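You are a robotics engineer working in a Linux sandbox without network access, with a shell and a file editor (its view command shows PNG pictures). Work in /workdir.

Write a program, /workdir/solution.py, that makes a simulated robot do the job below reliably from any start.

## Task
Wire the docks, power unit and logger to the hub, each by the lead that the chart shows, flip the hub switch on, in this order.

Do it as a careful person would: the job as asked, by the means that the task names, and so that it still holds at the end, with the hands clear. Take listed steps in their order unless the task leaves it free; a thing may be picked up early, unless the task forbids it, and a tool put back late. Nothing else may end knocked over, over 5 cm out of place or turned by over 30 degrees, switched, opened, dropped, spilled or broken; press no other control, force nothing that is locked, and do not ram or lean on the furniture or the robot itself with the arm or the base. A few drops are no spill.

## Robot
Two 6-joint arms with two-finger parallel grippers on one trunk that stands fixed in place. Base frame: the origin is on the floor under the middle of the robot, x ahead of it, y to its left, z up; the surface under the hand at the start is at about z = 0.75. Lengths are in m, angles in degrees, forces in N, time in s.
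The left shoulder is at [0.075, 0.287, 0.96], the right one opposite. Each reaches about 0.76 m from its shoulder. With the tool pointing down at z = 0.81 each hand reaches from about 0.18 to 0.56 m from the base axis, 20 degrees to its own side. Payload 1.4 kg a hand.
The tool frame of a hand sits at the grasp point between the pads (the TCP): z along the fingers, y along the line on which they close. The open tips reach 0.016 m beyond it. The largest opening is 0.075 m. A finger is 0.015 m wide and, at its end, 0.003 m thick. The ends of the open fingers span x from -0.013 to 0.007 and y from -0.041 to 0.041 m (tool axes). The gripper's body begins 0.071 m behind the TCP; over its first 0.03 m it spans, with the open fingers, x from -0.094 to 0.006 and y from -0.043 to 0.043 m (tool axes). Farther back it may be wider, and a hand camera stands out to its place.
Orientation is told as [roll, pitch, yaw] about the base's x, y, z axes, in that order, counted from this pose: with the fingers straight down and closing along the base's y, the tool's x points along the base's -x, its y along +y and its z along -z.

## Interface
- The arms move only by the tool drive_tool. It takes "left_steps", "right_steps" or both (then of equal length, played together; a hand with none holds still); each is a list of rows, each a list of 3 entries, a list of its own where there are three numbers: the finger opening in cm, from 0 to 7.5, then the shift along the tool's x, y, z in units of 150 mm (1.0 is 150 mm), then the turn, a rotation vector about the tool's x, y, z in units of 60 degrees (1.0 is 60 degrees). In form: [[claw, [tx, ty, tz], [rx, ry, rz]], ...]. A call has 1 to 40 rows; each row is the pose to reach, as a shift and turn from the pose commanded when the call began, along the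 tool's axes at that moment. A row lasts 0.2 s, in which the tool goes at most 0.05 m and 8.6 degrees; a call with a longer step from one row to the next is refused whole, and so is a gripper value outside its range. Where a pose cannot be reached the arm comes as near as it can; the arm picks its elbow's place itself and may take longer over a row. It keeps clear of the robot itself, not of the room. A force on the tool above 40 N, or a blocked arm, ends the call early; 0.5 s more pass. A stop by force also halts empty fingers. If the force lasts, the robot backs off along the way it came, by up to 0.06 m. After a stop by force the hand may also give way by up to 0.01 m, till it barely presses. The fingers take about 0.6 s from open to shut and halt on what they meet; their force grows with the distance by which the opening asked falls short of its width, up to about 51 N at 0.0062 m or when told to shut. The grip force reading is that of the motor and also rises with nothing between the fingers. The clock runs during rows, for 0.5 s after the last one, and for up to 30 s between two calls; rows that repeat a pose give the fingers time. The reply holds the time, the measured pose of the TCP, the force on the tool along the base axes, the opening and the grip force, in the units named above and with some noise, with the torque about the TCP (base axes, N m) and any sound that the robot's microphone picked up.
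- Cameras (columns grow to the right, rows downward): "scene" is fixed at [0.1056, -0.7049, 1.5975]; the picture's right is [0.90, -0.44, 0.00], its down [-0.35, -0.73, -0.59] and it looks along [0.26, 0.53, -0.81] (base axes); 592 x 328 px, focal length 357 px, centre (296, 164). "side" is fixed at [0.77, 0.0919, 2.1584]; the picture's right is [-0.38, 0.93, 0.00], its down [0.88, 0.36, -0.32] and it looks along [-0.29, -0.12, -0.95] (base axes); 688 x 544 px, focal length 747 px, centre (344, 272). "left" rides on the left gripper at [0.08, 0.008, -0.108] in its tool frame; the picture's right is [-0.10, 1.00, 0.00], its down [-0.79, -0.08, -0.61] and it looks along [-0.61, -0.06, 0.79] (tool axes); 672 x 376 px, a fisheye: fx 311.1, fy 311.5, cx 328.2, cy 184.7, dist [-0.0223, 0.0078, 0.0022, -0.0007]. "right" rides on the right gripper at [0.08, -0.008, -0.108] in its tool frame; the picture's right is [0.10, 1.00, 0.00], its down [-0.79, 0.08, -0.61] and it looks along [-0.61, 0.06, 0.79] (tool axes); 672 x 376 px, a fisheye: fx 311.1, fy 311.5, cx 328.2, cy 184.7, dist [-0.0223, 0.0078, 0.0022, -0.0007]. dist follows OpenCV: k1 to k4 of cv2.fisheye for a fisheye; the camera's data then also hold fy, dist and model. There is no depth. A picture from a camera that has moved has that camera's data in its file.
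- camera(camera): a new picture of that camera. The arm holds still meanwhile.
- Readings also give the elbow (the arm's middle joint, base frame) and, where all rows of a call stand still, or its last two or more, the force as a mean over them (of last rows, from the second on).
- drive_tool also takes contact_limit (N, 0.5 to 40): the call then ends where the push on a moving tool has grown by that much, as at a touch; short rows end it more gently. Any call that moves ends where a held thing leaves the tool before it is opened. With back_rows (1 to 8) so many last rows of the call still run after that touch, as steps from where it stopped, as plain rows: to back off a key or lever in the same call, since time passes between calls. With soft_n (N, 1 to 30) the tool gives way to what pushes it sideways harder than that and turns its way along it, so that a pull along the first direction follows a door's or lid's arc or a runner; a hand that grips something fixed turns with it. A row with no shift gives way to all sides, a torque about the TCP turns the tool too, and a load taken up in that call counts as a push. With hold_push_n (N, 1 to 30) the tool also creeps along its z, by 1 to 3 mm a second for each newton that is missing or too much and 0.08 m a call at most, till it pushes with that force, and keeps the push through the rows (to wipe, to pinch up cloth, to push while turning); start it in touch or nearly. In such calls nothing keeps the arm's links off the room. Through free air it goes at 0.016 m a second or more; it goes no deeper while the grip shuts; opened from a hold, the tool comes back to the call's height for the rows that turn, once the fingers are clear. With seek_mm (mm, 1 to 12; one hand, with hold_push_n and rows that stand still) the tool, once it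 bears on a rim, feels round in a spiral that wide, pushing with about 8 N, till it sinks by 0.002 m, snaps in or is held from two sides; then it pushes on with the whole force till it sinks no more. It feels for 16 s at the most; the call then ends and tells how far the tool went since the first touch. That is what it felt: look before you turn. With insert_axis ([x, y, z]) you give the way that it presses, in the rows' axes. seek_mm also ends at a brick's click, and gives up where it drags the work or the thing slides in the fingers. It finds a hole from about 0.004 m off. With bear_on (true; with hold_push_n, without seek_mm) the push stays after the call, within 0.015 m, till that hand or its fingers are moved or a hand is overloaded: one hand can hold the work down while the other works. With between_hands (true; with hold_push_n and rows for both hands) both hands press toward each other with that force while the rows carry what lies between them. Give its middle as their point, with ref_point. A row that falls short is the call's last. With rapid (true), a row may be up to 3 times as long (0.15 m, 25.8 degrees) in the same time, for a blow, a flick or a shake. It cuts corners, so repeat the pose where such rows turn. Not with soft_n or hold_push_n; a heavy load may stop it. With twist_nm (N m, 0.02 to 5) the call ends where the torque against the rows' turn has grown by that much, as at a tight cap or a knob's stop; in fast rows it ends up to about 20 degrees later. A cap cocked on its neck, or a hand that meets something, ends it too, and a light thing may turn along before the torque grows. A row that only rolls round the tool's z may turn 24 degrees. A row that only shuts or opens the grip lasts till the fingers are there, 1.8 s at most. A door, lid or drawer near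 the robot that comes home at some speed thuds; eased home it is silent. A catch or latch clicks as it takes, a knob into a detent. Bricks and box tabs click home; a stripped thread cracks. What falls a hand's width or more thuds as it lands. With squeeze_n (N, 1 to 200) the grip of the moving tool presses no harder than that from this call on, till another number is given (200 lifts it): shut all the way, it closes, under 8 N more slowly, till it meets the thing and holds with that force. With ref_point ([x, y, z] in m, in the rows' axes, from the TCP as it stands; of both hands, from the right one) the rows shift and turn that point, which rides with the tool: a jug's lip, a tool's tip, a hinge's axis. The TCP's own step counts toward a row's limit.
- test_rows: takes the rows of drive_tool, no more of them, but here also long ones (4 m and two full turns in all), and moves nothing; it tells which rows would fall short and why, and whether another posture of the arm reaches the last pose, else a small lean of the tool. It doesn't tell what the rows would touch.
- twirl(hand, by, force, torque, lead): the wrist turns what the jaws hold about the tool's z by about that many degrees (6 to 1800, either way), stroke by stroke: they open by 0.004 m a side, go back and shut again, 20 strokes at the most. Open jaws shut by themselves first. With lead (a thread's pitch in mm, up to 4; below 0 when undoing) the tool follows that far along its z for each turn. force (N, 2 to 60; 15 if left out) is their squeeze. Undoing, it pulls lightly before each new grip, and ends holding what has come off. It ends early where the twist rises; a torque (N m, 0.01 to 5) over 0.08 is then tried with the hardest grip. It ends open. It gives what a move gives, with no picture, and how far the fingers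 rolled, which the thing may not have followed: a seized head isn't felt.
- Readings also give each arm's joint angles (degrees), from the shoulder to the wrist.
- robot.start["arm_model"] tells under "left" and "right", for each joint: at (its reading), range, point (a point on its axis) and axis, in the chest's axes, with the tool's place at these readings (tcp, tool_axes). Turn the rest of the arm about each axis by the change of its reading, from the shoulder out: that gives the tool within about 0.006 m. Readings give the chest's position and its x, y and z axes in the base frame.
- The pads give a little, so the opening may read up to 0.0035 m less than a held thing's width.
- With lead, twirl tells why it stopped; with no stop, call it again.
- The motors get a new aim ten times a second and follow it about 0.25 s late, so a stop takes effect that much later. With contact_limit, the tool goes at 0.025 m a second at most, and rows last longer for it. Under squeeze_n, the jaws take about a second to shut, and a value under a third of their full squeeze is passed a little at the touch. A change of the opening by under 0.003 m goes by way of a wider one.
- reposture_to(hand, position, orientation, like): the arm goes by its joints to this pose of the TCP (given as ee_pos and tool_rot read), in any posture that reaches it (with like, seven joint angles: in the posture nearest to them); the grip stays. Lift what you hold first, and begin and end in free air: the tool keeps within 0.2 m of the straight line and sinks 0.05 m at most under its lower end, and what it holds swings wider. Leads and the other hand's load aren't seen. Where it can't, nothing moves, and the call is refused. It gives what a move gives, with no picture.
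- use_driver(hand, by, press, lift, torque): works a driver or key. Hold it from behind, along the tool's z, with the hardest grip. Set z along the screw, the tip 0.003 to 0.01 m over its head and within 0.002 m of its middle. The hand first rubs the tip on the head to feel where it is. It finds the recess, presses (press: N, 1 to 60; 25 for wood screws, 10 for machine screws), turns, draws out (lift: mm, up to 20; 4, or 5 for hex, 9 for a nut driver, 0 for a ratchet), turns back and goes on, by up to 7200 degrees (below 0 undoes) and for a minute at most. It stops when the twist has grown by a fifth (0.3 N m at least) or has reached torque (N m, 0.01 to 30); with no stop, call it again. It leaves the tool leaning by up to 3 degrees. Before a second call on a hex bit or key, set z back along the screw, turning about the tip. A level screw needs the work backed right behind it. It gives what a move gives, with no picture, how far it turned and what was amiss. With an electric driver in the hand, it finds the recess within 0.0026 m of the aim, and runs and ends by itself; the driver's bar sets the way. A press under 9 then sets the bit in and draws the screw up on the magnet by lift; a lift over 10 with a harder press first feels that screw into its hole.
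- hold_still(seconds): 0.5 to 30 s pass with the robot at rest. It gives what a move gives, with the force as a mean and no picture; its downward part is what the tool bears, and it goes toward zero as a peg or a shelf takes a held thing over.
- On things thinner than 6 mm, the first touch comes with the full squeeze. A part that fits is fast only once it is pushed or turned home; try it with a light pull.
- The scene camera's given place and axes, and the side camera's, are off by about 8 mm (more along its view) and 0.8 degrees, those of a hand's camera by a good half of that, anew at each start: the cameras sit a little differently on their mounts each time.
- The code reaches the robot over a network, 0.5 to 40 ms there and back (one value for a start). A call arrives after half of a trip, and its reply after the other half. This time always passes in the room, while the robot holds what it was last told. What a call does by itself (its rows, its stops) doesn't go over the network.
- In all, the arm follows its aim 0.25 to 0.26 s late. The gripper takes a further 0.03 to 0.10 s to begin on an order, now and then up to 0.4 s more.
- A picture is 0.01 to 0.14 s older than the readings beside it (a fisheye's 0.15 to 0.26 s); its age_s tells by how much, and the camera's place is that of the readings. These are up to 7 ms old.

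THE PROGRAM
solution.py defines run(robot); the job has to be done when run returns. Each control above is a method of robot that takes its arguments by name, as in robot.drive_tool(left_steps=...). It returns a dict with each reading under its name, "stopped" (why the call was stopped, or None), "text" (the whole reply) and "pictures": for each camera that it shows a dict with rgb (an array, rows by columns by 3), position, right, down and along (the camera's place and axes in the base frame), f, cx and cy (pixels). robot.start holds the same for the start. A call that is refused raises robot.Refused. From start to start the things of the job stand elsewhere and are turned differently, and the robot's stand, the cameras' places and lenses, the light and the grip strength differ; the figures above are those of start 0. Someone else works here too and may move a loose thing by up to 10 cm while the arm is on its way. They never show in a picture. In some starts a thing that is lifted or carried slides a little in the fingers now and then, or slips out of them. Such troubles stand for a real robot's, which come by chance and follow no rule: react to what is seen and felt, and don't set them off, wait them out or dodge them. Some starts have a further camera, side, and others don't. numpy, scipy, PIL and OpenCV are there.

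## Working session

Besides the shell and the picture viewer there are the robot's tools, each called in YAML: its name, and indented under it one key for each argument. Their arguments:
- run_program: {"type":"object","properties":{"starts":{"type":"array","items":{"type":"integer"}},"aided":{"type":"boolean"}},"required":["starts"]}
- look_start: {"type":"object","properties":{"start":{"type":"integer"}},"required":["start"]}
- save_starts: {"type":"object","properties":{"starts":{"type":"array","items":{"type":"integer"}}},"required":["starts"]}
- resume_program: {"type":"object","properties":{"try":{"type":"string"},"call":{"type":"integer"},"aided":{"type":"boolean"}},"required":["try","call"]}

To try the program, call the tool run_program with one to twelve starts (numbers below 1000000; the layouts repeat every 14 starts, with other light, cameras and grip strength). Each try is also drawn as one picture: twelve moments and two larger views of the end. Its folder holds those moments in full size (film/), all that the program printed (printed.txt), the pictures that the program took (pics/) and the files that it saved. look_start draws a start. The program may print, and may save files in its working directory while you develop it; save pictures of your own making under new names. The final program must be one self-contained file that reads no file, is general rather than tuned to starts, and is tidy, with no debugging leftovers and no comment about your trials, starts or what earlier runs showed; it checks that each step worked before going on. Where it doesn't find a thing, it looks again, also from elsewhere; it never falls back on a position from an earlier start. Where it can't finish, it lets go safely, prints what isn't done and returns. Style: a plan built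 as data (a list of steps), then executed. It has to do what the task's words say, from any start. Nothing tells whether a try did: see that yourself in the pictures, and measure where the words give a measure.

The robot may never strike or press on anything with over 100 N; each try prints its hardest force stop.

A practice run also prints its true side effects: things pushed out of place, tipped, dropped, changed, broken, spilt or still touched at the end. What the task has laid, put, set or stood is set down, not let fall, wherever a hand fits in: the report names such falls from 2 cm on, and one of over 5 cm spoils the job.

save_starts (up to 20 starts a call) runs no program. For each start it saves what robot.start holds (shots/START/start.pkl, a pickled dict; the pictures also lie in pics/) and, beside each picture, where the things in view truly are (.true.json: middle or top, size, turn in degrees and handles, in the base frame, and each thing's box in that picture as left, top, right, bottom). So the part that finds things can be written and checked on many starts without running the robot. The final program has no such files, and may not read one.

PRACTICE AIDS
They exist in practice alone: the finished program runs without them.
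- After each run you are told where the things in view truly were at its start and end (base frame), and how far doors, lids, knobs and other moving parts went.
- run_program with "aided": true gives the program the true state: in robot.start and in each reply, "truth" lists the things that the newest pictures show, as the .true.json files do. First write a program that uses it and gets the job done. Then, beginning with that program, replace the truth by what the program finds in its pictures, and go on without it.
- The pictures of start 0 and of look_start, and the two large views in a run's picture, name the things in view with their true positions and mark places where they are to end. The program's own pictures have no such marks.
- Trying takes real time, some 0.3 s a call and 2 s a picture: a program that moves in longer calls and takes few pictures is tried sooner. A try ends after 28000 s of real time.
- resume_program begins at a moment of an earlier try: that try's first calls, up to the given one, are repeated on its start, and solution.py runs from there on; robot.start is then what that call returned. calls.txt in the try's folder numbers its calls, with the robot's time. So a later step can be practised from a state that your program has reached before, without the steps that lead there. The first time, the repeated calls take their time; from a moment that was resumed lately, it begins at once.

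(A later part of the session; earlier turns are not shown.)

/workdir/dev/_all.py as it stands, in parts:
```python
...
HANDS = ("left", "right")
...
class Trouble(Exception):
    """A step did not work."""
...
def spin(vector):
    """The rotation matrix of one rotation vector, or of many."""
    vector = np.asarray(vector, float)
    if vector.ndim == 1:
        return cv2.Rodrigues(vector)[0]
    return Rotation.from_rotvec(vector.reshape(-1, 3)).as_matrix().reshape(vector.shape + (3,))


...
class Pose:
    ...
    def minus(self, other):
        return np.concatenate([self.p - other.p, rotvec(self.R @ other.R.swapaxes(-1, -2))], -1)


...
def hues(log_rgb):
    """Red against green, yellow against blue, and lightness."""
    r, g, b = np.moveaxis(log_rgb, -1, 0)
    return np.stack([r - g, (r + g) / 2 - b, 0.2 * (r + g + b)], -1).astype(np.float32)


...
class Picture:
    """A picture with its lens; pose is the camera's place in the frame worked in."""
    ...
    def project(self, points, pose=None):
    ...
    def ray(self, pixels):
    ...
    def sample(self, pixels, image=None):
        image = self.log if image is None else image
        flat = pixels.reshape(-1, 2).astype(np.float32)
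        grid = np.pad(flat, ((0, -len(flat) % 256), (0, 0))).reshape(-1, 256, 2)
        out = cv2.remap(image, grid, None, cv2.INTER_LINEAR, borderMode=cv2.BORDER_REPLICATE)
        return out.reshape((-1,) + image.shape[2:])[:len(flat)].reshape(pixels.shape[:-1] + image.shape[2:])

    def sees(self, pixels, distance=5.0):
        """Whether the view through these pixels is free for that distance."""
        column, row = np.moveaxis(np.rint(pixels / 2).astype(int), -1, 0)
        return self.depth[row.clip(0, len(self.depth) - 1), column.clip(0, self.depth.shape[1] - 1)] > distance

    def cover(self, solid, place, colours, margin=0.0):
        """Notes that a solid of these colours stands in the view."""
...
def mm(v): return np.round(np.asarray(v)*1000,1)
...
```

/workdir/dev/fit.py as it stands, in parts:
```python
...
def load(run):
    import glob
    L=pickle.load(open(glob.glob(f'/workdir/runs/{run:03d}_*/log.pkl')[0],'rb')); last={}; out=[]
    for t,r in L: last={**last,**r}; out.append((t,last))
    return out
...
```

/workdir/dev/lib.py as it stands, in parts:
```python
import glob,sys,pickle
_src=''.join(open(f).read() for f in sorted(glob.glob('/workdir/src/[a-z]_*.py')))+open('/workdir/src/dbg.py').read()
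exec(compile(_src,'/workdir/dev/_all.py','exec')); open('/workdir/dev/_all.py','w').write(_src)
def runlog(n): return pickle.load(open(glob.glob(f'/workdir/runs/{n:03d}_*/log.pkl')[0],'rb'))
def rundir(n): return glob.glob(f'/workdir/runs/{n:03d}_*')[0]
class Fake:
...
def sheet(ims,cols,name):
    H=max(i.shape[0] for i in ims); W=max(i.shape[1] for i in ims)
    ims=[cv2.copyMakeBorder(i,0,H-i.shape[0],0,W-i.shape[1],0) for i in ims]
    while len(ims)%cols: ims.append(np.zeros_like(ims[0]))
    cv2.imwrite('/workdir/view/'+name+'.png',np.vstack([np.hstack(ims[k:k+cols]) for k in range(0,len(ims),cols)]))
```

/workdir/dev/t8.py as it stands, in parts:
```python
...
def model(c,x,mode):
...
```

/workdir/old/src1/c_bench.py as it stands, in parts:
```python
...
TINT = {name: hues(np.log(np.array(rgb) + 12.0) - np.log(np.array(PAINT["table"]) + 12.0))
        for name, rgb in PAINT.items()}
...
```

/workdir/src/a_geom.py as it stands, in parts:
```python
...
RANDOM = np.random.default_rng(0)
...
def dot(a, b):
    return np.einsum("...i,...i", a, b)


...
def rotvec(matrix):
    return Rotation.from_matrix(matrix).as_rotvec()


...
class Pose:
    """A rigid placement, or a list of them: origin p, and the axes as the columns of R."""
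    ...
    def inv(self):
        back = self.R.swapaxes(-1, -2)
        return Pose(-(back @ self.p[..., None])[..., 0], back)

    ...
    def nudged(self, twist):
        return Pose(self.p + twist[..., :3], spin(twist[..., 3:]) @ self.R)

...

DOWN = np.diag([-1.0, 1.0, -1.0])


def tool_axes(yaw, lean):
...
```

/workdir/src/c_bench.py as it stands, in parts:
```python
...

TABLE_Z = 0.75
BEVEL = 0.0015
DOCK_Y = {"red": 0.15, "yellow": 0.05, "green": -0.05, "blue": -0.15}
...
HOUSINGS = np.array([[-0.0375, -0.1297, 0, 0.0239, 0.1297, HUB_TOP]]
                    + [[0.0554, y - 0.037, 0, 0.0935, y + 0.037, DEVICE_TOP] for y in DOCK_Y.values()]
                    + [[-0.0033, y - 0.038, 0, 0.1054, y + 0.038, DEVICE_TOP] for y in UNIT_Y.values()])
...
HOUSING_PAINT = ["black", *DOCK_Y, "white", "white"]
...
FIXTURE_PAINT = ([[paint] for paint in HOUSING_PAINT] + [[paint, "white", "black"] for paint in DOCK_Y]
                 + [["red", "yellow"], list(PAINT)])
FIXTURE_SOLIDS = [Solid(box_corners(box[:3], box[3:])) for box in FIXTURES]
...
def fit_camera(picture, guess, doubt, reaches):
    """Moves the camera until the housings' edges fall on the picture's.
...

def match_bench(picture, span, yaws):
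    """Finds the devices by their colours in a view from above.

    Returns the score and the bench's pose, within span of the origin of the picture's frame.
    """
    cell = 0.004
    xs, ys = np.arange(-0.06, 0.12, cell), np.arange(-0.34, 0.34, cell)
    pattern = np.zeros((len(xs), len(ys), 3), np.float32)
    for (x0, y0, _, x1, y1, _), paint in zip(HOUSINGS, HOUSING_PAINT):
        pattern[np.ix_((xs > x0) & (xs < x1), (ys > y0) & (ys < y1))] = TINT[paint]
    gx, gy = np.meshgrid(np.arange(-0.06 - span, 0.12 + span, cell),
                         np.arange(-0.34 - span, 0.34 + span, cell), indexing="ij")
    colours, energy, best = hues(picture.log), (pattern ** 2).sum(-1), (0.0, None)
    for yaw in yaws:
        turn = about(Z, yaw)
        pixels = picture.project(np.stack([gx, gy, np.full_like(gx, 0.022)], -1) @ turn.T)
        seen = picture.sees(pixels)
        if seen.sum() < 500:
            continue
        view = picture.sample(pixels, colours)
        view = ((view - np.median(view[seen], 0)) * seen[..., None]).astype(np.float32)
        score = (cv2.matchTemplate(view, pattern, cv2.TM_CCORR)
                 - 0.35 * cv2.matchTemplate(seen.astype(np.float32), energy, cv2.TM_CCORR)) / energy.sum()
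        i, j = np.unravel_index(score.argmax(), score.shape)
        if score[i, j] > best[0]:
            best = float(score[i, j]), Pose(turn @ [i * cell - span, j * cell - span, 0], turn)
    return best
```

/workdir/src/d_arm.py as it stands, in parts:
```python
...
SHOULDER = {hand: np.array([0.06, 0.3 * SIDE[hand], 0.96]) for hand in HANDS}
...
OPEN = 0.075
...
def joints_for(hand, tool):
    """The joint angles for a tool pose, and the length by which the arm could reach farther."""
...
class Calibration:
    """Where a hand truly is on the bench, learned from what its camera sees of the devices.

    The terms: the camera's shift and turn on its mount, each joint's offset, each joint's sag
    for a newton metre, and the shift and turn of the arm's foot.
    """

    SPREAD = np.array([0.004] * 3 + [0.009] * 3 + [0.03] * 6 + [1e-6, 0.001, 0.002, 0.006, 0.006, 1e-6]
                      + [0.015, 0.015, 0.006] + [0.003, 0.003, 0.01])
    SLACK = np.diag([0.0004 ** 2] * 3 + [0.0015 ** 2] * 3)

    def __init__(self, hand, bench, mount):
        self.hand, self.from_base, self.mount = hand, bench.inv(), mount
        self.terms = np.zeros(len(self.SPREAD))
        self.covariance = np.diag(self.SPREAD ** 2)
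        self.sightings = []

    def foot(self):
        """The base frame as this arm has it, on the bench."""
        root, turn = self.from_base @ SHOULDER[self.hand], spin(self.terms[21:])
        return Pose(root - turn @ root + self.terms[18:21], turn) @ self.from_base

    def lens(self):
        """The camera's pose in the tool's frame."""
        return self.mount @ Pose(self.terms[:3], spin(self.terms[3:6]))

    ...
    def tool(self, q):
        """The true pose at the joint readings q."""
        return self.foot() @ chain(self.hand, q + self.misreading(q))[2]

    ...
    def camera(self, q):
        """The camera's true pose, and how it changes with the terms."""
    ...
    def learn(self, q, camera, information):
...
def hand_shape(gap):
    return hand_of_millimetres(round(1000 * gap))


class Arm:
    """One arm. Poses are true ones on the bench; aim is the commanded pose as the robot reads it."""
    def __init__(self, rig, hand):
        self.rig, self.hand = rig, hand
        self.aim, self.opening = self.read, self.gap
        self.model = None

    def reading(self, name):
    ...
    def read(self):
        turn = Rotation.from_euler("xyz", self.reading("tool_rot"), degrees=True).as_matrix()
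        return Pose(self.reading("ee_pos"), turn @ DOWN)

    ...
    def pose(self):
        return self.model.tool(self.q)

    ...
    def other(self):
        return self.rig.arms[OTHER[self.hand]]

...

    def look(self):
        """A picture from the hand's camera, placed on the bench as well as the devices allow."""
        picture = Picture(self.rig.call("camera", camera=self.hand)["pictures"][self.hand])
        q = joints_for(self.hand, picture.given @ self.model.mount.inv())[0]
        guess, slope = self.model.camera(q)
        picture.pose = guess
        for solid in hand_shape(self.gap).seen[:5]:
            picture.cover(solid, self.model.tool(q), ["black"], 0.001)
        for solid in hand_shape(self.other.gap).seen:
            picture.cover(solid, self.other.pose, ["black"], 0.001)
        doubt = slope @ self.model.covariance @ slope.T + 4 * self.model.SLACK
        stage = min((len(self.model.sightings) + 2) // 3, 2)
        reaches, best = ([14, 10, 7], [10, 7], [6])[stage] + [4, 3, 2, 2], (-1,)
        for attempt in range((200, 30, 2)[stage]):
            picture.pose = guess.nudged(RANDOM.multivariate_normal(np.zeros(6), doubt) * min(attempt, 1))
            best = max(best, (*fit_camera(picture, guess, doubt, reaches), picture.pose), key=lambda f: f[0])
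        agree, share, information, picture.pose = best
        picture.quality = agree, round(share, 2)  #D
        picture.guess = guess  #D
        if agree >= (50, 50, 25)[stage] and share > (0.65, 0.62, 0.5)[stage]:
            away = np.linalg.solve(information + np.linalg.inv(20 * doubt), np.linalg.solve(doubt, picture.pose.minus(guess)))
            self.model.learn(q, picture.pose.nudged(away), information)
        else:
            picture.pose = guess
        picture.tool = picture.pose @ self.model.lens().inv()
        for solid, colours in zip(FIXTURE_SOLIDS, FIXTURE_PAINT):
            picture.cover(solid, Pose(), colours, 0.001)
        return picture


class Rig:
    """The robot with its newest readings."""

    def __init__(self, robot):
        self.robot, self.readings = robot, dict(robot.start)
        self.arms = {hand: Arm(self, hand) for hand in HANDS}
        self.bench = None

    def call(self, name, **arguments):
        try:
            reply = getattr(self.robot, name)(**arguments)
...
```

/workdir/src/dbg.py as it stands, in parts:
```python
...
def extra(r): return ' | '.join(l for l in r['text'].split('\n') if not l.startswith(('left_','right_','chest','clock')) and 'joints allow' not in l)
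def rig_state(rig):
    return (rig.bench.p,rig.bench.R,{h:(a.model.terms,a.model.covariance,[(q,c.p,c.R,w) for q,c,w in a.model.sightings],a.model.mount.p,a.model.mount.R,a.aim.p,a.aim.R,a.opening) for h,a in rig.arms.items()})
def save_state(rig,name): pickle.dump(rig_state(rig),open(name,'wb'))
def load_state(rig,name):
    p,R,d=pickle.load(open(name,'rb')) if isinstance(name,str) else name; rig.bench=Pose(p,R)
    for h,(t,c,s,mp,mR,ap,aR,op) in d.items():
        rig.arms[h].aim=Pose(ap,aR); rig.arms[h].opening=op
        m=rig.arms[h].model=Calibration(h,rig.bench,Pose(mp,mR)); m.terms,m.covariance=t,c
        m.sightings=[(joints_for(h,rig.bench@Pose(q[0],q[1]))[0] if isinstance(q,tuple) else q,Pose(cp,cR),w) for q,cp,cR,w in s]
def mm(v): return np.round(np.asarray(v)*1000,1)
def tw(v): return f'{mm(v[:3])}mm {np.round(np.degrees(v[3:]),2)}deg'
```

run_program:
  starts: [1,2,3,4]
  aided: true

```text
start 1: the program ran to its end; ended at 91 s after 33 calls; force stops 0; side effects: none; picture: runs/019_start1/film.png
truly, at the start (base frame, m): red lead middle [0.334, 0.072, 0.752]; red plug middle [0.334, -0.092, 0.754], turned -180.0 degrees; red plug middle [0.333, 0.237, 0.754], turned 0.0 degrees; yellow lead middle [0.293, -0.284, 0.752]; yellow plug middle [0.281, -0.119, 0.754], turned 4.0 degrees; yellow plug middle [0.306, -0.447, 0.754], turned -176.0 degrees; green lead middle [0.295, 0.143, 0.752]; green plug middle [0.308, -0.021, 0.754], turned -176.0 degrees; green plug middle [0.283, 0.307, 0.754], turned 4.0 degrees; blue lead middle [0.383, -0.231, 0.752]; blue plug middle [0.378, -0.066, 0.754], turned 2.0 degrees; blue plug middle [0.387, -0.395, 0.754], turned -178.0 degrees; black lead middle [0.414, 0.185, 0.753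]; black plug middle [0.418, 0.02, 0.755], turned -179.0 degrees; black plug middle [0.412, 0.351, 0.755], turned 1.0 degrees; white lead middle [0.443, -0.345, 0.753]
truly, at the end (base frame, m): red lead middle [0.334, 0.072, 0.752]; red plug middle [0.334, -0.092, 0.754], turned -180.0 degrees; red plug middle [0.333, 0.237, 0.754], turned 0.0 degrees; yellow lead middle [0.293, -0.284, 0.752]; yellow plug middle [0.281, -0.119, 0.754], turned 4.0 degrees; yellow plug middle [0.306, -0.447, 0.754], turned -176.0 degrees; green lead middle [0.295, 0.143, 0.752]; green plug middle [0.308, -0.021, 0.754], turned -176.0 degrees; green plug middle [0.283, 0.307, 0.754], turned 4.0 degrees; blue lead middle [0.383, -0.231, 0.752]; blue plug middle [0.378, -0.066, 0.754], turned 2.0 degrees; blue plug middle [0.387, -0.395, 0.754], turned -178.0 degrees; black lead middle [0.414, 0.185, 0.753]; black plug middle [0.418, 0.02, 0.755], turned -179.0 degrees; black plug middle [0.412, 0.351, 0.755], turned 1.0 degrees; white lead middle [0.443, -0.345, 0.753]
[ 0.4781 -0.087   0.75  ] [ 0.  0. -3.]
left 16 (46, 0.31) [0. 0. 0.]mm [0. 0. 0.]deg 8.14 [0.7 1.1 1. ]mm [-0.2   0.1  -0.23]deg
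left 24 (48, 0.39) [0. 0. 0.]mm [0. 0. 0.]deg 7.21 [-0.1 -0.   2.5]mm [-0.09  0.03 -0.12]deg
left 52 (48, 0.35) [0. 0. 0.]mm [0. 0. 0.]deg 7.82 [-1.1  1.  -4. ]mm [ 0.09  0.5  -0.15]deg
left 68 (70, 0.66) [ 5.3 11.7 -6. ]mm [ 6.14  2.45 -2.64]deg 6.51 [ -2.   12.2 -18.7]mm [ 5.68  2.17 -2.57]deg
left 48 (89, 0.9) [-1.5 -1.4  1.3]mm [ 0.92  0.37 -0.11]deg 0.91 [-1.5  3.4  1.3]mm [ 0.87 -0.59  0.26]deg
left 39 (72, 0.59) [0. 0. 0.]mm [0. 0. 0.]deg 0.93 [ 1.  -0.6  2.5]mm [-0.29  0.03 -0.08]deg
left 40 (84, 0.71) [-0.6  1.4  1.5]mm [ 0.59 -0.3   0.05]deg 0.98 [-0.3  3.  -1.5]mm [ 0.72  0.23 -0.13]deg
[0.2 1.5 3.3] [ 0.01 -0.24 -0.09  2.9   0.87  0.69  3.92  3.37 -1.09  0.    0.02  0.03 -0.06  0.01 -0.  ] [25.5 15.2  1.6]
skip left 0.1 -26.587568158222936
skip left 0.34 -6.209216614423298
right 32 (141, 0.9) [-19.9  14.7  -2.1]mm [ 1.41 -1.83 -2.72]deg 7.68 [-14.9  10.1   2.7]mm [ 1.43 -1.59 -2.74]deg
right 34 (124, 0.88) [-2.6 -2.5 -0.6]mm [-0.17 -0.06 -0.12]deg 1.22 [ 2.4 -5.4  0.5]mm [-0.13 -0.37 -0.29]deg
right 59 (97, 0.68) [-1.4 -1.8  1.9]mm [-0.39  0.09 -0.13]deg 0.93 [-3.8 -0.4 -0.4]mm [-0.27  0.08 -0.33]deg
right 59 (74, 0.65) [-0.2 -1.5 -0.2]mm [-0.16 -0.23 -0.15]deg 1.05 [ 2.5 -1.8 -0.4]mm [ 0.11 -0.27 -0.29]deg
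right 42 (88, 0.89) [ 1.2  1.1 -0.2]mm [-0.13  0.24  0.16]deg 0.12 [-0.5  0.3 -0.1]mm [-0.16  0.08 -0.13]deg
right 45 (69, 0.6) [-0.1 -1.   0.1]mm [-0.07  0.18 -0.03]deg 0.11 [-1.6 -1.2 -1.3]mm [ 0.09  0.55 -0.07]deg
right 46 (101, 0.82) [-0.2  0.   0.3]mm [ 0.   -0.03 -0.06]deg 0.12 [-0.5 -0.5 -0.9]mm [-0.08  0.09 -0.06]deg
[ 1.7 -1.2 -1.7] [ 0.35  0.27  0.12 -2.64 -0.95  0.67 -2.83 -0.28  0.03  0.    0.06  0.03  0.08  0.03  0.  ] [-28.5  22.8   2.3]
skip right 0.1 -18.98377187672031
skip right 0.34 -19.970375429774265
calls 33
time 1798059887.6205509 131.6480836868286

start 2: the program ran to its end; ended at 70 s after 33 calls; force stops 0; side effects: none; picture: runs/019_start2/film.png
truly, at the start (base frame, m): red lead middle [0.317, 0.222, 0.752]; red plug middle [0.365, 0.065, 0.754], turned -163.0 degrees; red plug middle [0.27, 0.378, 0.754], turned 14.0 degrees; yellow lead middle [0.251, -0.175, 0.752]; yellow plug middle [0.265, -0.011, 0.754], turned -5.0 degrees; yellow plug middle [0.238, -0.339, 0.754], turned 175.0 degrees; green lead middle [0.306, 0.115, 0.753]; green plug middle [0.312, -0.05, 0.754], turned -178.0 degrees; green plug middle [0.31, 0.279, 0.755], turned -3.0 degrees; blue lead middle [0.33, -0.307, 0.752]; blue plug middle [0.336, -0.142, 0.754], turned -2.0 degrees; blue plug middle [0.323, -0.471, 0.754], turned 178.0 degrees; black lead middle [0.428, 0.124, 0.753]; black plug middle [0.405, -0.039, 0.755], turned 172.0 degrees; black plug middle [0.452, 0.288, 0.755], turned -8.0 degrees; white lead middle [0.417, -0.269, 0.753]
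truly, at the end (base frame, m): red lead middle [0.317, 0.222, 0.752]; red plug middle [0.365, 0.065, 0.754], turned -163.0 degrees; red plug middle [0.27, 0.378, 0.754], turned 14.0 degrees; yellow lead middle [0.251, -0.175, 0.752]; yellow plug middle [0.265, -0.011, 0.754], turned -5.0 degrees; yellow plug middle [0.238, -0.339, 0.754], turned 175.0 degrees; green lead middle [0.306, 0.115, 0.753]; green plug middle [0.312, -0.05, 0.754], turned -178.0 degrees; green plug middle [0.31, 0.279, 0.755], turned -3.0 degrees; blue lead middle [0.33, -0.307, 0.752]; blue plug middle [0.336, -0.142, 0.754], turned -2.0 degrees; blue plug middle [0.323, -0.471, 0.754], turned 178.0 degrees; black lead middle [0.428, 0.124, 0.753]; black plug middle [0.405, -0.039, 0.755], turned 172.0 degrees; black plug middle [0.452, 0.288, 0.755], turned -8.0 degrees; white lead middle [0.417, -0.269, 0.753]
[ 0.484 -0.046  0.75 ] [0. 0. 0.]
left 21 (132, 0.87) [-12.   -5.9  -1.1]mm [ 0.58 -1.2  -2.38]deg 8.35 [ -9.7 -10.1   0.6]mm [ 0.52 -0.99 -2.5 ]deg
left 27 (118, 0.84) [ 0.2  1.8 -0.2]mm [ 0.09 -0.15  0.11]deg 1.05 [3.2 0.4 1.2]mm [ 0.29 -0.24  0.26]deg
left 54 (113, 0.79) [-1.9  1.6 -0. ]mm [ 0.25 -0.05 -0.05]deg 0.96 [-3.2  1.  -2.9]mm [0.33 0.47 0.06]deg
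left 66 (89, 0.76) [-1.7  1.1 -0.4]mm [ 0.3  -0.28  0.01]deg 0.99 [-0.1  2.1 -0.5]mm [ 0.03 -0.35  0.11]deg
left 42 (85, 0.86) [ 2.3  1.  -1. ]mm [ 0.06 -0.01  0.1 ]deg 0.11 [ 1.7 -1.   0.1]mm [ 0.23 -0.24 -0.12]deg
left 41 (87, 0.75) [ 1.   0.6 -0.3]mm [ 0.16 -0.04 -0.04]deg 0.13 [0.1 1.9 0.3]mm [0.23 0.2  0.01]deg
left 38 (104, 0.83) [ 0.3 -0.1 -0.1]mm [-0.07 -0.05 -0.02]deg 0.12 [-0.2  1.6 -1. ]mm [0.17 0.16 0.23]deg
[ 0.2 -1.8 -5. ] [ 0.26 -0.06  0.16  0.18 -0.37  0.24 -1.73  0.88 -2.2   0.    0.04  0.03  0.21 -0.01  0.  ] [-9.9 -9.4  0.9]
skip left 0.1 -33.51658472447656
skip left 0.34 -15.489116467944328
right 29 (133, 0.89) [-15.3  -2.1   5.6]mm [-0.86 -0.52  0.81]deg 8.23 [-14.5  -1.8   4.7]mm [-0.68 -0.47  1.11]deg
right 34 (116, 0.83) [-1.1 -2.9 -0.8]mm [-0.27  0.06  0.03]deg 1.06 [ 4.2 -5.2  0.6]mm [-0.34 -0.74 -0.43]deg
right 59 (115, 0.8) [-2.8 -1.7 -1.9]mm [0.09 0.21 0.01]deg 0.97 [-0.6 -1.3 -4.8]mm [-0.12  0.54  0.26]deg
right 60 (89, 0.82) [-0.1 -2.7 -1.1]mm [-0.   -0.16 -0.15]deg 0.94 [ 2.5 -1.2 -0.7]mm [ 0.19 -0.11  0.07]deg
right 45 (82, 0.83) [ 1.6 -1.5 -1.2]mm [-0.11  0.15  0.07]deg 0.13 [-0.4  1.3  0.8]mm [-0.16 -0.05  0.1 ]deg
right 44 (90, 0.7) [-0.4 -0.4 -0.3]mm [-0.01 -0.05  0.04]deg 0.16 [-0.5  1.  -1.3]mm [0.01 0.28 0.02]deg
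right 46 (111, 0.85) [-0.1  0.1  0.7]mm [ 0.08 -0.09 -0.03]deg 0.13 [ 0.4 -0.2  0.3]mm [ 0.07 -0.08 -0.13]deg
[  2.4  -2.5 -12.6] [ 0.22  0.36  0.14  0.16 -0.44  0.6  -1.11  1.41 -0.72  0.    0.05  0.01  0.24  0.05 -0.  ] [-4.9 -2.   3. ]
skip right 0.1 -18.55582522713142
skip right 0.34 -14.640809692040008
calls 33
time 1798059888.0786839 99.83667969703674

start 3: the program crashed; ended at 1 s after 1 calls; force stops 0; side effects: none; picture: runs/019_start3/film.png
truly, at the start (base frame, m): red lead middle [0.354, 0.172, 0.752]; red plug middle [0.367, 0.008, 0.754], turned -175.0 degrees; red plug middle [0.34, 0.335, 0.754], turned 5.0 degrees; yellow lead middle [0.245, -0.224, 0.752]; yellow plug middle [0.236, -0.059, 0.754], turned 3.0 degrees; yellow plug middle [0.255, -0.388, 0.754], turned -177.0 degrees; green lead middle [0.319, 0.243, 0.752]; green plug middle [0.339, 0.08, 0.754], turned -166.0 degrees; green plug middle [0.316, 0.406, 0.754], turned 0.0 degrees; blue lead middle [0.319, -0.28, 0.752]; blue plug middle [0.336, -0.116, 0.754], turned -6.0 degrees; blue plug middle [0.301, -0.443, 0.754], turned 174.0 degrees; black lead middle [0.288, 0.192, 0.753]; black plug middle [0.303, 0.027, 0.755], turned -174.0 degrees; black plug middle [0.274, 0.356, 0.755], turned 7.0 degrees; white lead middle [0.409, -0.264, 0.753]
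truly, at the end (base frame, m): red lead middle [0.354, 0.172, 0.752]; red plug middle [0.367, 0.008, 0.754], turned -175.0 degrees; red plug middle [0.34, 0.335, 0.754], turned 5.0 degrees; yellow lead middle [0.245, -0.224, 0.752]; yellow plug middle [0.236, -0.059, 0.754], turned 3.0 degrees; yellow plug middle [0.255, -0.388, 0.754], turned -177.0 degrees; green lead middle [0.319, 0.243, 0.752]; green plug middle [0.339, 0.08, 0.754], turned -166.0 degrees; green plug middle [0.316, 0.406, 0.754], turned 0.0 degrees; blue lead middle [0.319, -0.28, 0.752]; blue plug middle [0.336, -0.116, 0.754], turned -6.0 degrees; blue plug middle [0.301, -0.443, 0.754], turned 174.0 degrees; black lead middle [0.288, 0.192, 0.753]; black plug middle [0.303, 0.027, 0.755], turned -174.0 degrees; black plug middle [0.274, 0.356, 0.755], turned 7.0 degrees; white lead middle [0.409, -0.264, 0.753]
[ 0.488 -0.03   0.75 ] [0. 0. 0.]
Traceback (most recent call last):
  File "solution.py", line 698, in call
    reply = getattr(self.robot, name)(**arguments)
Refused: 7.51 is not a number from 0 to 7.5

During handling of the above exception, another exception occurred:

Traceback (most recent call last):
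  File "solution.py", line 755, in run
    for h in HANDS: park(rig.arms[h])
                    ~~~~^^^^^^^^^^^^^
  File "solution.py", line 742, in park
    def park(a): go(a,Pose([-0.2,SIDE[a.hand]*0.36,0.24],tool_axes(0,0)))
                 ~~^^^^^^^^^^^^^^^^^^^^^^^^^^^^^^^^^^^^^^^^^^^^^^^^^^^^^^
  File "solution.py", line 741, in go
    q=a.model.joints(T); a.drive([q]+a.shaken(q)[3:])
                         ~~~~~~~^^^^^^^^^^^^^^^^^^^^^
  File "solution.py", line 613, in drive
    reply = self.rig.call("drive_tool", **{self.hand + "_steps": steps}, **options)
  File "solution.py", line 725, in _logged
    r=_call(self,name,**a); self.ncalls=getattr(self,'ncalls',0)+1
  File "solution.py", line 700, in call
    raise Trouble(f"{name} was refused: {refusal}")
<run_path>.Trouble: drive_tool was refused: 7.51 is not a number from 0 to 7.5

start 4: the program ran to its end; ended at 71 s after 33 calls; force stops 0; side effects: none; picture: runs/019_start4/film.png
truly, at the start (base frame, m): red lead middle [0.416, 0.067, 0.754]; red plug middle [0.354, -0.085, 0.754], turned 160.0 degrees; red plug middle [0.467, 0.222, 0.754], turned -15.0 degrees; yellow lead middle [0.383, -0.378, 0.752]; yellow plug middle [0.382, -0.213, 0.754], turned 1.0 degrees; yellow plug middle [0.385, -0.542, 0.754], turned -179.0 degrees; green lead middle [0.29, 0.105, 0.752]; green plug middle [0.292, -0.06, 0.754], turned -180.0 degrees; green plug middle [0.29, 0.269, 0.754], turned 0.0 degrees; blue lead middle [0.291, -0.241, 0.752]; blue plug middle [0.251, -0.081, 0.754], turned 14.0 degrees; blue plug middle [0.329, -0.4, 0.754], turned -166.0 degrees; black lead middle [0.427, 0.167, 0.753]; black plug middle [0.441, 0.003, 0.755], turned -174.0 degrees; black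 plug middle [0.429, 0.332, 0.755], turned -4.0 degrees; white lead middle [0.445, -0.36, 0.753]
truly, at the end (base frame, m): red lead middle [0.416, 0.067, 0.754]; red plug middle [0.354, -0.085, 0.754], turned 160.0 degrees; red plug middle [0.467, 0.222, 0.754], turned -15.0 degrees; yellow lead middle [0.383, -0.378, 0.752]; yellow plug middle [0.382, -0.213, 0.754], turned 1.0 degrees; yellow plug middle [0.385, -0.542, 0.754], turned -179.0 degrees; green lead middle [0.29, 0.105, 0.752]; green plug middle [0.292, -0.06, 0.754], turned -180.0 degrees; green plug middle [0.29, 0.269, 0.754], turned 0.0 degrees; blue lead middle [0.291, -0.241, 0.752]; blue plug middle [0.251, -0.081, 0.754], turned 14.0 degrees; blue plug middle [0.329, -0.4, 0.754], turned -166.0 degrees; black lead middle [0.427, 0.167, 0.753]; black plug middle [0.441, 0.003, 0.755], turned -174.0 degrees; black plug middle [0.429, 0.332, 0.755], turned -4.0 degrees; white lead middle [0.445, -0.36, 0.753]
[ 0.5   -0.086  0.75 ] [0. 0. 0.]
left 11 (150, 0.93) [12.9 -2.7 -5. ]mm [-0.62 -1.85  2.22]deg 8.62 [14.6 -0.3 -1.4]mm [-0.7  -1.34  2.01]deg
left 20 (110, 0.81) [-1.2 -2.7 -0.5]mm [ 0.1   0.15 -0.07]deg 1.01 [-5.8  2.2 -0.7]mm [0.47 0.1  0.08]deg
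left 52 (116, 0.82) [-1.5  1.5 -0.6]mm [-0.27 -0.04 -0.06]deg 0.91 [-0.7  0.5 -1.8]mm [-0.14  0.14 -0.35]deg
left 67 (82, 0.75) [ 0.2 -0.8 -1.1]mm [ 0.07  0.14 -0.01]deg 1.13 [-0.9 -0.3  1.1]mm [0.32 0.22 0.25]deg
left 32 (85, 0.89) [ 2.7 -0.2 -0.7]mm [ 0.   -0.    0.04]deg 0.13 [ 1.1 -1.8  2. ]mm [-0.16 -0.17 -0.02]deg
left 24 (86, 0.69) [ 0.6  0.6 -0.8]mm [0.09 0.22 0.  ]deg 0.13 [ 0.3 -0.2  1.8]mm [-0.37  0.06  0.08]deg
left 31 (103, 0.85) [ 0.3 -0.2  0.4]mm [-0.   -0.03  0.07]deg 0.14 [ 0.1  1.3 -3.1]mm [0.37 0.28 0.1 ]deg
[1.3 1.6 3.9] [-0.21 -0.08 -0.36  0.23 -0.96  0.33 -1.63  1.24  2.13  0.    0.04  0.08  0.2   0.03  0.  ] [ 6.7  1.8 -1.5]
skip left 0.1 -31.562401124142994
skip left 0.34 -16.291723701286685
right 30 (145, 0.9) [12.9  5.3  8.4]mm [-0.58  0.28  1.17]deg 8.03 [10.7  5.7  7.6]mm [-0.5  -0.02  1.31]deg
right 38 (113, 0.87) [-1.7  0.2  0.7]mm [-0.15  0.27  0.03]deg 0.99 [-1.6 -3.9  0.6]mm [-0.61 -0.1  -0.15]deg
right 57 (117, 0.84) [-2.5 -1.4 -0.7]mm [ 0.02  0.15 -0.07]deg 1.04 [-2.9 -0.5 -4.1]mm [-0.08  0.37  0.03]deg
right 58 (85, 0.76) [ 0.3 -1.9 -1.1]mm [ 0.04 -0.07 -0.15]deg 0.92 [ 2.7 -0.5 -0.3]mm [-0.16  0.12 -0.28]deg
right 46 (86, 0.9) [ 0.3  0.7 -0.5]mm [-0.07  0.29  0.18]deg 0.13 [ 0.1 -0.3  0.5]mm [-0.25 -0.21  0.07]deg
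right 46 (81, 0.64) [-2.1  0.5 -0.7]mm [0.12 0.22 0.11]deg 0.14 [-0.6  1.2 -3.9]mm [0.06 0.24 0.1 ]deg
right 50 (99, 0.85) [-0.1  0.4  0.4]mm [0.05 0.01 0.04]deg 0.12 [-0.2 -0.4 -1.3]mm [0.01 0.19 0.01]deg
[ 1.3  6.1 -5.3] [ 0.01  0.37  0.16  0.24  0.22 -0.12  0.28  0.73 -0.87  0.    0.02 -0.03  0.21  0.13 -0.  ] [12.3  4.8  1.3]
skip right 0.1 -14.375921328059718
skip right 0.34 -15.500390555754365
calls 33
time 1798059886.8252823 97.3704183101654
```

```bash
cd /workdir; python3 - <<'EOF'
p='src/a_geom.py'; s=open(p).read()
s=s.replace('''

DOWN = np.diag''','''

def anneal(score, doubt, rounds=12, count=300, first=None):
    """The vector near zero, by the covariance doubt, with the best score; and that score."""
    prior, draws = np.linalg.inv(doubt), first or count
    middle, spread = np.zeros(len(doubt)), doubt
    for k in range(rounds):
        tries = RANDOM.multivariate_normal(middle, spread, draws, check_valid="ignore")
        tries[0] = middle
        scores = score(tries, k / (rounds - 1)) - 0.5 * dot(tries @ prior, tries)
        best = tries[np.argsort(-scores)[:count // 10]]
        weights = np.linspace(1, 0.1, len(best))
        steps, middle, draws = best - middle, weights @ best / weights.sum(), count
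        spread = 0.2 * spread + 0.8 * (0.7 * np.cov(best.T, aweights=weights) + 0.3 * steps.T @ steps / len(best))
    return middle, float(score(middle[None], 1)[0] - 0.5 * middle @ prior @ middle)


DOWN = np.diag''')
open(p,'w').write(s)

p='src/c_bench.py'; s=open(p).read()
s=s[:s.index('def match_bench')]+'''def match_bench(picture, doubt):
    """Moves the camera until the housings' tops fall on their colours; returns how well they do."""
    shares = np.array([[a, b, 1] for a in (0.1, 0.5, 0.9) for b in np.linspace(0.05, 0.95, 6)])
    points = (HOUSINGS[:, None, :3] + shares * (HOUSINGS[:, None, 3:] - HOUSINGS[:, None, :3])).reshape(-1, 3)
    tints = np.repeat([TINT[paint] for paint in HOUSING_PAINT], len(shares), 0)
    tones = hues(picture.log)
    tones -= np.median(tones[::2, ::2][picture.depth > 5], 0)

    def score(twists, _):
        pixels = picture.project(picture.pose.nudged(twists).inv() @ points, Pose())
        match = np.minimum(dot(picture.sample(pixels, tones), tints) / dot(tints, tints), 0.8) - 0.3
        return 3 * (match * picture.sees(pixels)).sum(-1)

    twist, best = anneal(score, doubt, 14, first=20000)
    picture.pose = picture.pose.nudged(twist)
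    return best


'''
open(p,'w').write(s)
EOF
cat > dev/v2.py <<'EOF'
from lib import *
ims=[]
for s in range(14):
    R=Fake(s); pictures=R.start['pictures']; middle = Pose([0.46, -0.07, TABLE_Z]); out=[]
    for name in ('scene','side'):
        if name not in pictures: continue
        picture = Picture(pictures[name]); picture.pose = middle.inv() @ picture.given
        slope=np.zeros((6,3)); slope[0,0]=slope[1,1]=0.1; slope[:,2]=np.r_[np.cross(Z,picture.pose.p),Z]*0.07
        t=time.time(); sc=match_bench(picture,slope@slope.T+1e-7*np.eye(6)); b=picture.given@picture.pose.inv()
        out.append(f'{name} {sc:.0f} {mm(b.p)} {np.degrees(rotvec(b.R)).round(1)} {time.time()-t:.1f}')
    print(s,*out)
EOF
cd dev; python3 v2.py
```

```text
0 scene 53 [481.3 -88.9 749.9] [-0.   0.  -0.2] 0.7 side 150 [499.  -92.3 750. ] [ 0.   0.  -0.9] 0.4
1 scene 104 [493.9 -61.5 750.2] [0.  0.  0.6] 0.4 side 23 [ 592.2 -105.4  750. ] [ 0. -0. -4.] 0.4
2 scene 85 [492.9 -41.1 749.9] [-0.   0.  -1.1] 0.4 side 158 [484.9 -45.4 750. ] [ 0.   0.  -0.4] 0.5
3 scene 99 [490.3 -29.2 750.1] [0.  0.  0.1] 0.4 side 112 [489.3 -31.  749.9] [ 0.   0.  -0.2] 0.4
4 scene 126 [497.7 -92.  749.9] [-0.   0.   0.2] 0.4 side 156 [498.3 -87.3 750. ] [-0.  -0.  -0.2] 0.7
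5 scene 150 [ 482.5 -128.3  750. ] [ 0.   0.  -0.8] 0.5 side 153 [ 497.1 -146.5  750. ] [-0.   0.   0.7] 0.5
6 scene 143 [ 550.4 -133.4  749.9] [ 0.  -0.  -1.2] 0.5 side 66 [ 521.5 -121.4  750. ] [  0.    0.  -13.6] 0.6
7 scene 96 [ 526.1 -146.5  749.9] [-0.   0.  -1.7] 0.5 side 153 [ 533.3 -130.4  750.1] [-0.   0.  -0.9] 0.4
8 scene -3 [550.2  58.5 750.2] [ 0.  -0.  11.9] 0.4 side 154 [390. -87. 750.] [ 0.  -0.   0.3] 0.5
9 scene 114 [451.8 -74.8 750. ] [-0.   0.  -0.8] 0.4 side 154 [449.  -94.5 750. ] [-0.  -0.  -0.3] 0.4
10 scene 94 [430.8 -36.5 750. ] [-0.   0.  -0.7] 0.4 side 150 [459.1 -44.9 750. ] [ 0.  -0.   0.3] 0.4
11 scene 155 [481.8 -40.1 750. ] [-0.   0.   0.7] 0.5 side 153 [490.6 -42.4 750. ] [ 0.  -0.  -0.2] 0.4
12 scene -14 [382.4 -79.5 750.1] [ 0.  -0.  -0.5] 0.5 side 70 [ 401.1 -111.5  750. ] [0.  0.  1.2] 0.4
13 scene 35 [ 510.5 -117.5  749.7] [-0.   0.  -6.7] 0.4 side 143 [492.  -86.2 749.8] [ 0.  -0.   0.4] 0.6
```

```bash
cd /workdir; python3 - <<'EOF'
p='src/a_geom.py'; s=open(p).read()
a=s.index('def anneal'); b=s.index('DOWN = np.diag')
s=s[:a]+'''def anneal(score, doubt, rounds=12, count=300, first=None):
    """The vector near zero, by the covariance doubt, with the best score; and that score.

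    score takes many vectors, and how far the search has come, from 0 to 1.
    """
    prior, spread = np.linalg.inv(doubt), doubt
    middle = top = np.zeros(len(doubt))
    for k in range(rounds):
        tries = RANDOM.multivariate_normal(middle, spread, count if k else first or count, check_valid="ignore")
        tries[:2] = middle, top
        scores = score(tries, k / (rounds - 1)) - 0.5 * dot(tries @ prior, tries)
        best = tries[np.argsort(-scores)[:count // 7]]
        top = best[0]
        best = best[np.sort(np.argsort(dot((best - top) @ prior, best - top))[:count // 10])]
        weights = np.linspace(1, 0.1, len(best))
        middle = weights @ best / weights.sum()
        spread = 0.2 * spread * (k > 0 or not first) + (weights * (best - top).T) @ (best - top) / weights.sum()
    return top, float(scores.max())


'''+s[b:]
open(p,'w').write(s)
EOF
cd dev; python3 v2.py
```

```text
0 scene 53 [481.3 -88.9 749.9] [-0.   0.  -0.2] 0.7 side 150 [499.  -92.3 750. ] [ 0.  -0.  -0.9] 0.5
1 scene 104 [493.8 -61.7 750.2] [0.  0.  0.6] 0.4 side 23 [ 592.2 -105.3  750. ] [-0. -0. -4.] 0.4
2 scene 85 [493.  -41.1 749.9] [-0.   0.  -1.1] 0.4 side 158 [484.9 -45.4 750. ] [ 0.   0.  -0.4] 0.6
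3 scene 100 [490.2 -29.2 750.1] [ 0.  -0.   0.1] 0.5 side 112 [489.3 -31.  750. ] [-0.  -0.  -0.2] 0.5
4 scene 126 [497.7 -92.  749.9] [-0.  -0.   0.3] 0.5 side 156 [498.3 -87.3 750. ] [-0.  -0.  -0.2] 0.7
5 scene 150 [ 482.6 -128.4  750. ] [ 0.   0.  -0.8] 0.4 side 153 [ 497.2 -146.5  749.9] [-0.  -0.   0.7] 0.5
6 scene 143 [ 550.5 -133.4  749.9] [ 0.  -0.  -1.2] 0.5 side 66 [ 521.6 -121.2  749.9] [ -0.    0.  -13.7] 0.5
7 scene 96 [ 526.1 -146.4  749.9] [-0.   0.  -1.7] 0.4 side 153 [ 533.4 -130.4  750.1] [-0.   0.  -0.9] 0.4
8 scene -3 [550.2  58.7 750.1] [ 0.  -0.  11.9] 0.4 side 154 [390.1 -87.1 750. ] [-0.  -0.   0.2] 0.4
9 scene 115 [451.8 -74.7 749.9] [-0.   0.  -0.8] 0.5 side 154 [449.1 -94.5 750. ] [-0.  -0.  -0.3] 0.4
10 scene 94 [430.8 -36.4 750. ] [-0.   0.  -0.7] 0.4 side 150 [459.1 -44.9 750. ] [-0.   0.   0.3] 0.4
11 scene 155 [481.8 -40.1 749.9] [-0.  -0.   0.7] 0.5 side 153 [490.6 -42.4 749.9] [-0.  -0.  -0.2] 0.4
12 scene -14 [382.4 -79.6 750.2] [ 0.  -0.  -0.6] 0.5 side 73 [ 401.4 -125.2  749.9] [-0.   0.   1.2] 0.6
13 scene 35 [ 510.5 -117.7  749.7] [-0.   0.  -6.7] 0.5 side 143 [492.  -86.2 749.8] [ 0.  -0.   0.4] 0.6
```

```bash
cd /workdir; python3 - <<'EOF'
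p='src/d_arm.py'; s=open(p).read()
a=s.index('    def look(self):'); 
s=s[:a]+'''    def look(self):
        """A picture from the hand's camera, placed on the bench as well as the devices allow."""
        picture = Picture(self.rig.call("camera", camera=self.hand)["pictures"][self.hand])
        q = joints_for(self.hand, picture.given @ self.model.mount.inv())[0]
        guess, slope = self.model.camera(q)
        picture.pose = guess
        for solid in hand_shape(self.gap).seen[:5]:
            picture.cover(solid, self.model.tool(q), ["black"], 0.001)
        for solid in hand_shape(self.other.gap).seen:
            picture.cover(solid, self.other.pose, ["black"], 0.001)
        doubt = slope @ self.model.covariance @ slope.T + 4 * self.model.SLACK
        stage = min((len(self.model.sightings) + 2) // 3, 2)
        starts = guess.nudged(RANDOM.multivariate_normal(np.zeros(6), doubt, 30) * (np.arange(30) > 0)[:, None])
        if stage == 0:
            match_bench(picture, doubt)
            starts = Pose().nudged(RANDOM.normal(size=(60, 6)) * ([0.002] * 3 + [0.025] * 2 + [0.005])) @ picture.pose
        fits = []
        for picture.pose in starts[:2] if stage == 2 else starts:
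            fits.append((*fit_camera(picture, guess, doubt, [10, 7, 5, 4, 3, 2, 2][stage:]), picture.pose))
        agree, share, information, picture.pose = max(fits, key=lambda fit: fit[0])
        picture.quality = agree, round(share, 2)  #D
        picture.guess = guess  #D
        if agree >= (60, 50, 25)[stage] and share > (0.72, 0.62, 0.5)[stage]:
            pull = np.linalg.solve(doubt, picture.pose.minus(guess))
            alone = picture.pose.nudged(np.linalg.solve(information + np.linalg.inv(20 * doubt), pull))
            self.model.learn(q, alone, information)
        else:
            picture.pose = guess
        picture.tool = picture.pose @ self.model.lens().inv()
        for solid, colours in zip(FIXTURE_SOLIDS, FIXTURE_PAINT):
            picture.cover(solid, Pose(), colours, 0.001)
        return picture


class Rig:
    """The robot with its newest readings."""

    def __init__(self, robot):
        self.robot, self.readings = robot, dict(robot.start)
        self.arms = {hand: Arm(self, hand) for hand in HANDS}

    def call(self, name, **arguments):
        try:
            reply = getattr(self.robot, name)(**arguments)
        except self.robot.Refused as refusal:
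            raise Trouble(f"{name} was refused: {refusal}")
        self.readings.update(reply)
        return reply


'''
s=s.replace('''        self.aim, self.opening = self.read, self.gap
        self.model = None
''','''        self.aim, self.opening = self.read, min(self.gap, OPEN)
        self.model = Calibration(hand)
''')
s=s.replace('''    def __init__(self, hand, bench, mount):
        self.hand, self.from_base, self.mount = hand, bench.inv(), mount
''','''    def __init__(self, hand, mount):
        self.hand, self.mount = hand, mount
''')
s=s.replace('''        root, turn = self.from_base @ SHOULDER[self.hand], spin(self.terms[21:])
        return Pose(root - turn @ root + self.terms[18:21], turn) @ self.from_base
''','''        root, turn = SHOULDER[self.hand], spin(self.terms[21:])
        return Pose(root - turn @ root + self.terms[18:21] - WORK_AREA, turn)
''')
s=s.replace("self.model = Calibration(hand)",'self.model = Calibration(hand, self.read.inv() @ Picture(rig.robot.start["pictures"][hand]).given)')
s=s.replace('''    SPREAD = np.array([0.004] * 3 + [0.009] * 3 + [0.03] * 6 + [1e-6, 0.001, 0.002, 0.006, 0.006, 1e-6]
                      + [0.015, 0.015, 0.006] + [0.003, 0.003, 0.01])''','''    SPREAD = np.array([0.004, 0.004, 0.007] + [0.007] * 3 + [0.03] * 6 + [1e-6, 0.001, 0.002, 0.006, 0.006, 1e-6]
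                      + [0.07, 0.07, 0.004] + [0.003, 0.003, 0.015])''')
open(p,'w').write(s)
p='src/c_bench.py'; s=open(p).read()
s=s.replace("TABLE_Z = 0.75\n","WORK_AREA = np.array([0.46, -0.07, 0.75])  # in the base frame: the search for the bench begins here\n")
open(p,'w').write(s)
p='src/dbg.py'; s=open(p).read()
a=s.index('def rig_state'); b=s.index('def mm(')
s=s[:a]+'''def rig_state(rig):
    return {h:(a.model.terms,a.model.covariance,[(q,c.p,c.R,w) for q,c,w in a.model.sightings],a.model.mount.p,a.model.mount.R,a.aim.p,a.aim.R,a.opening,getattr(a.model,'tips',None)) for h,a in rig.arms.items()}
def save_state(rig,name): pickle.dump(rig_state(rig),open(name,'wb'))
def load_state(rig,name):
    d=pickle.load(open(name,'rb')) if isinstance(name,str) else name
    for h,(t,c,s,mp,mR,ap,aR,op,tips) in d.items():
        rig.arms[h].aim=Pose(ap,aR); rig.arms[h].opening=op
        m=rig.arms[h].model=Calibration(h,Pose(mp,mR)); m.terms,m.covariance,m.tips=t,c,tips
        m.sightings=[(q,Pose(cp,cR),w) for q,cp,cR,w in s]
'''+s[b:]
open(p,'w').write(s)
p='dev/lib.py'; s=open(p).read()
s=s.replace('''def runlog(n): return pickle.load(open(glob.glob(f'/workdir/runs/{n:03d}_*/log.pkl')[0],'rb'))
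def rundir(n): return glob.glob(f'/workdir/runs/{n:03d}_*')[0]''','''def rundir(n,s='*'): return glob.glob(f'/workdir/runs/{n:03d}_start{s}')[0]
def runlog(n,s='*'): return pickle.load(open(rundir(n,s)+'/log.pkl','rb'))''')
open(p,'w').write(s)
EOF
cat > dev/v3.py <<'EOF'
from lib import *
out={}
for n,s in ((6,0),(19,1),(19,2),(19,4)):
    R=Fake(s); rig=Rig(R); pics={h:[] for h in HANDS}
    for name,a,r in runlog(n,s):
        if name=='camera' and a['camera'] in HANDS:
            h=a['camera']; R.next=r; t=time.time(); p=rig.arms[h].look(); print(p.quality[0],p.quality[1],end=' | '); pics[h].append(p)
        else: rig.readings.update(r)
    print()
    for h in HANDS:
        m=rig.arms[h].model; print(mm(m.terms[:3]),mm(np.sqrt(np.diag(m.covariance))[:3]),np.degrees(m.terms[3:18]).round(2),mm(m.terms[18:21]+[0,0,0]))
        p=pics[h][0]; top=np.max([q.log.mean(-1) for q in pics[h]],0); L=m.lens()
        out[s,h]=(top,L.p,L.R,p.focal,p.centre,p.dist,rig.arms[h].gap)
    save_state(rig,f'/workdir/dev/state{s}.pkl')
pickle.dump(out,open('tips.pkl','wb'))
EOF
cd dev; time python3 v3.py
```

```text
133 0.88 | 106 0.8 | 114 0.83 | 86 0.75 | 86 0.88 | 75 0.65 | 104 0.85 | 142 0.88 | 116 0.87 | 115 0.78 | 81 0.74 | 83 0.87 | 85 0.68 | 98 0.85 | 
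[-0.9 -1.1 -1.3] [1.1 1.4 1. ] [ 0.48  0.01  0.12 -0.1   0.49  0.14  3.7  -0.75 -1.03  0.    0.02 -0.03 -0.07  0.12  0.  ] [-13.1  19.6  -0.2]
[4.5 6.  0.2] [1.  1.5 1. ] [ 0.33  0.45  0.29  0.22 -0.62  0.68 -2.18  1.31  1.15  0.    0.04  0.    0.05  0.07  0.  ] [-34.1  21.5  -0.2]
122 0.87 | 100 0.82 | 95 0.75 | 70 0.65 | 88 0.89 | 69 0.56 | 93 0.75 | 143 0.92 | 117 0.85 | 98 0.69 | 74 0.66 | 88 0.89 | 71 0.61 | 100 0.82 | 
[-2.  -1.4  4.5] [1.  1.4 0.9] [ 0.27 -0.04  0.05  0.64  0.26  0.31  5.01  3.25 -0.48  0.    0.02  0.02 -0.02  0.04  0.  ] [-6.4 13.9  0.2]
[ 1.6 -0.6 -1.9] [1.1 1.5 1. ] [ 0.34  0.25  0.16 -0.02 -0.69  0.41 -2.71 -0.28 -0.1   0.    0.05  0.02  0.06  0.02  0.  ] [-36.3  18.5   1.5]
133 0.88 | 118 0.85 | 111 0.78 | 87 0.75 | 84 0.85 | 85 0.75 | 104 0.83 | 133 0.89 | 114 0.83 | 111 0.78 | 87 0.81 | 84 0.84 | 89 0.7 | 108 0.84 | 
[ 0.2 -1.4 -5.3] [1.1 1.5 0.9] [ 0.25 -0.04  0.11  0.14 -0.4   0.25 -1.69  0.89 -2.28  0.    0.04  0.03  0.18 -0.02  0.  ] [-33.9 -33.7   0.2]
[  2.3  -1.8 -13.4] [1.1 1.5 1. ] [ 0.19  0.37  0.18  0.13 -0.6   0.69 -1.03  1.44 -0.79  0.    0.05  0.01  0.14  0.01 -0.  ] [-28.4 -25.5   1.2]
150 0.93 | 110 0.81 | 117 0.82 | 82 0.74 | 85 0.89 | 89 0.72 | 104 0.85 | 145 0.9 | 118 0.87 | 117 0.83 | 83 0.75 | 85 0.89 | 82 0.65 | 99 0.85 | 
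[1.3 1.2 4.2] [1.  1.4 0.9] [-0.2  -0.11 -0.27  0.22 -0.99  0.36 -1.71  1.23  2.24  0.    0.04  0.09  0.22  0.03  0.  ] [-33.2  18.   -0.8]
[ 1.4  6.3 -5.6] [1.  1.5 1. ] [ 0.    0.35  0.18  0.21  0.07 -0.02  0.3   0.73 -0.91  0.    0.03 -0.02  0.17  0.11 -0.  ] [-27.2  20.9   0.6]
real	0m50.505s
user	0m46.491s
sys	0m2.758s
```

```bash
cd /workdir/dev; cat > v4.py <<'EOF'
from lib import *
out=pickle.load(open('tips.pkl','rb'))
def apex(top,px):
    x0,y0=np.rint(px).astype(int)-14
    w=cv2.resize(top[y0:y0+29,x0:x0+29],None,fx=4,fy=4,interpolation=cv2.INTER_CUBIC); w=np.exp(w)
    dark=w<(np.percentile(w,5)+np.median(w[:40]))/2
    lab=cv2.connectedComponents(dark.astype(np.uint8))[1]; k=np.bincount(lab[dark]).argmax()
    ys,xs=np.nonzero(lab==k); m=ys<ys.min()+8
    return np.array([x0+(xs[m].mean()+.5)/4-.5,y0+(ys.min()+.5)/4-.5]),w
rows=[];ims=[]
for (s,h),(top,p,R,f,c,d,gap) in out.items():
    pic=Picture.__new__(Picture); pic.pose=Pose(p,R); pic.focal,pic.centre,pic.dist=f,c,d
    P=[]
    for sg in (1,-1):
        t=np.array([0.002,sg*(gap/2+0.001),0.0155]); a,w=apex(top,pic.project(t)); r=pic.ray(a)
        hit=p+r*(0.0155-p[2])/r[2]; P.append(hit); ims.append(cv2.cvtColor(np.clip(w,0,255).astype(np.uint8),8))
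    P=np.array(P); print(s,h,gap,mm(P[:,0]),mm(P[:,1].mean()),mm((P[0,1]-P[1,1]-gap)/2))
sheet(ims,8,'a')
EOF
python3 v4.py
```

```text
0 left 0.075 [5.1 4.9] 1.9 2.3
0 right 0.075 [3.3 3.1] 0.3 3.1
1 left 0.075 [5.6 9.6] 3.2 0.6
1 right 0.075 [3.1 3.7] 1.8 2.7
2 left 0.075 [2.9 3.8] 1.5 2.6
2 right 0.075 [4.  3.9] -0.2 2.7
4 left 0.0749 [8.3 4.8] 2.2 3.7
4 right 0.0749 [3.4 4.2] 0.1 2.4
```

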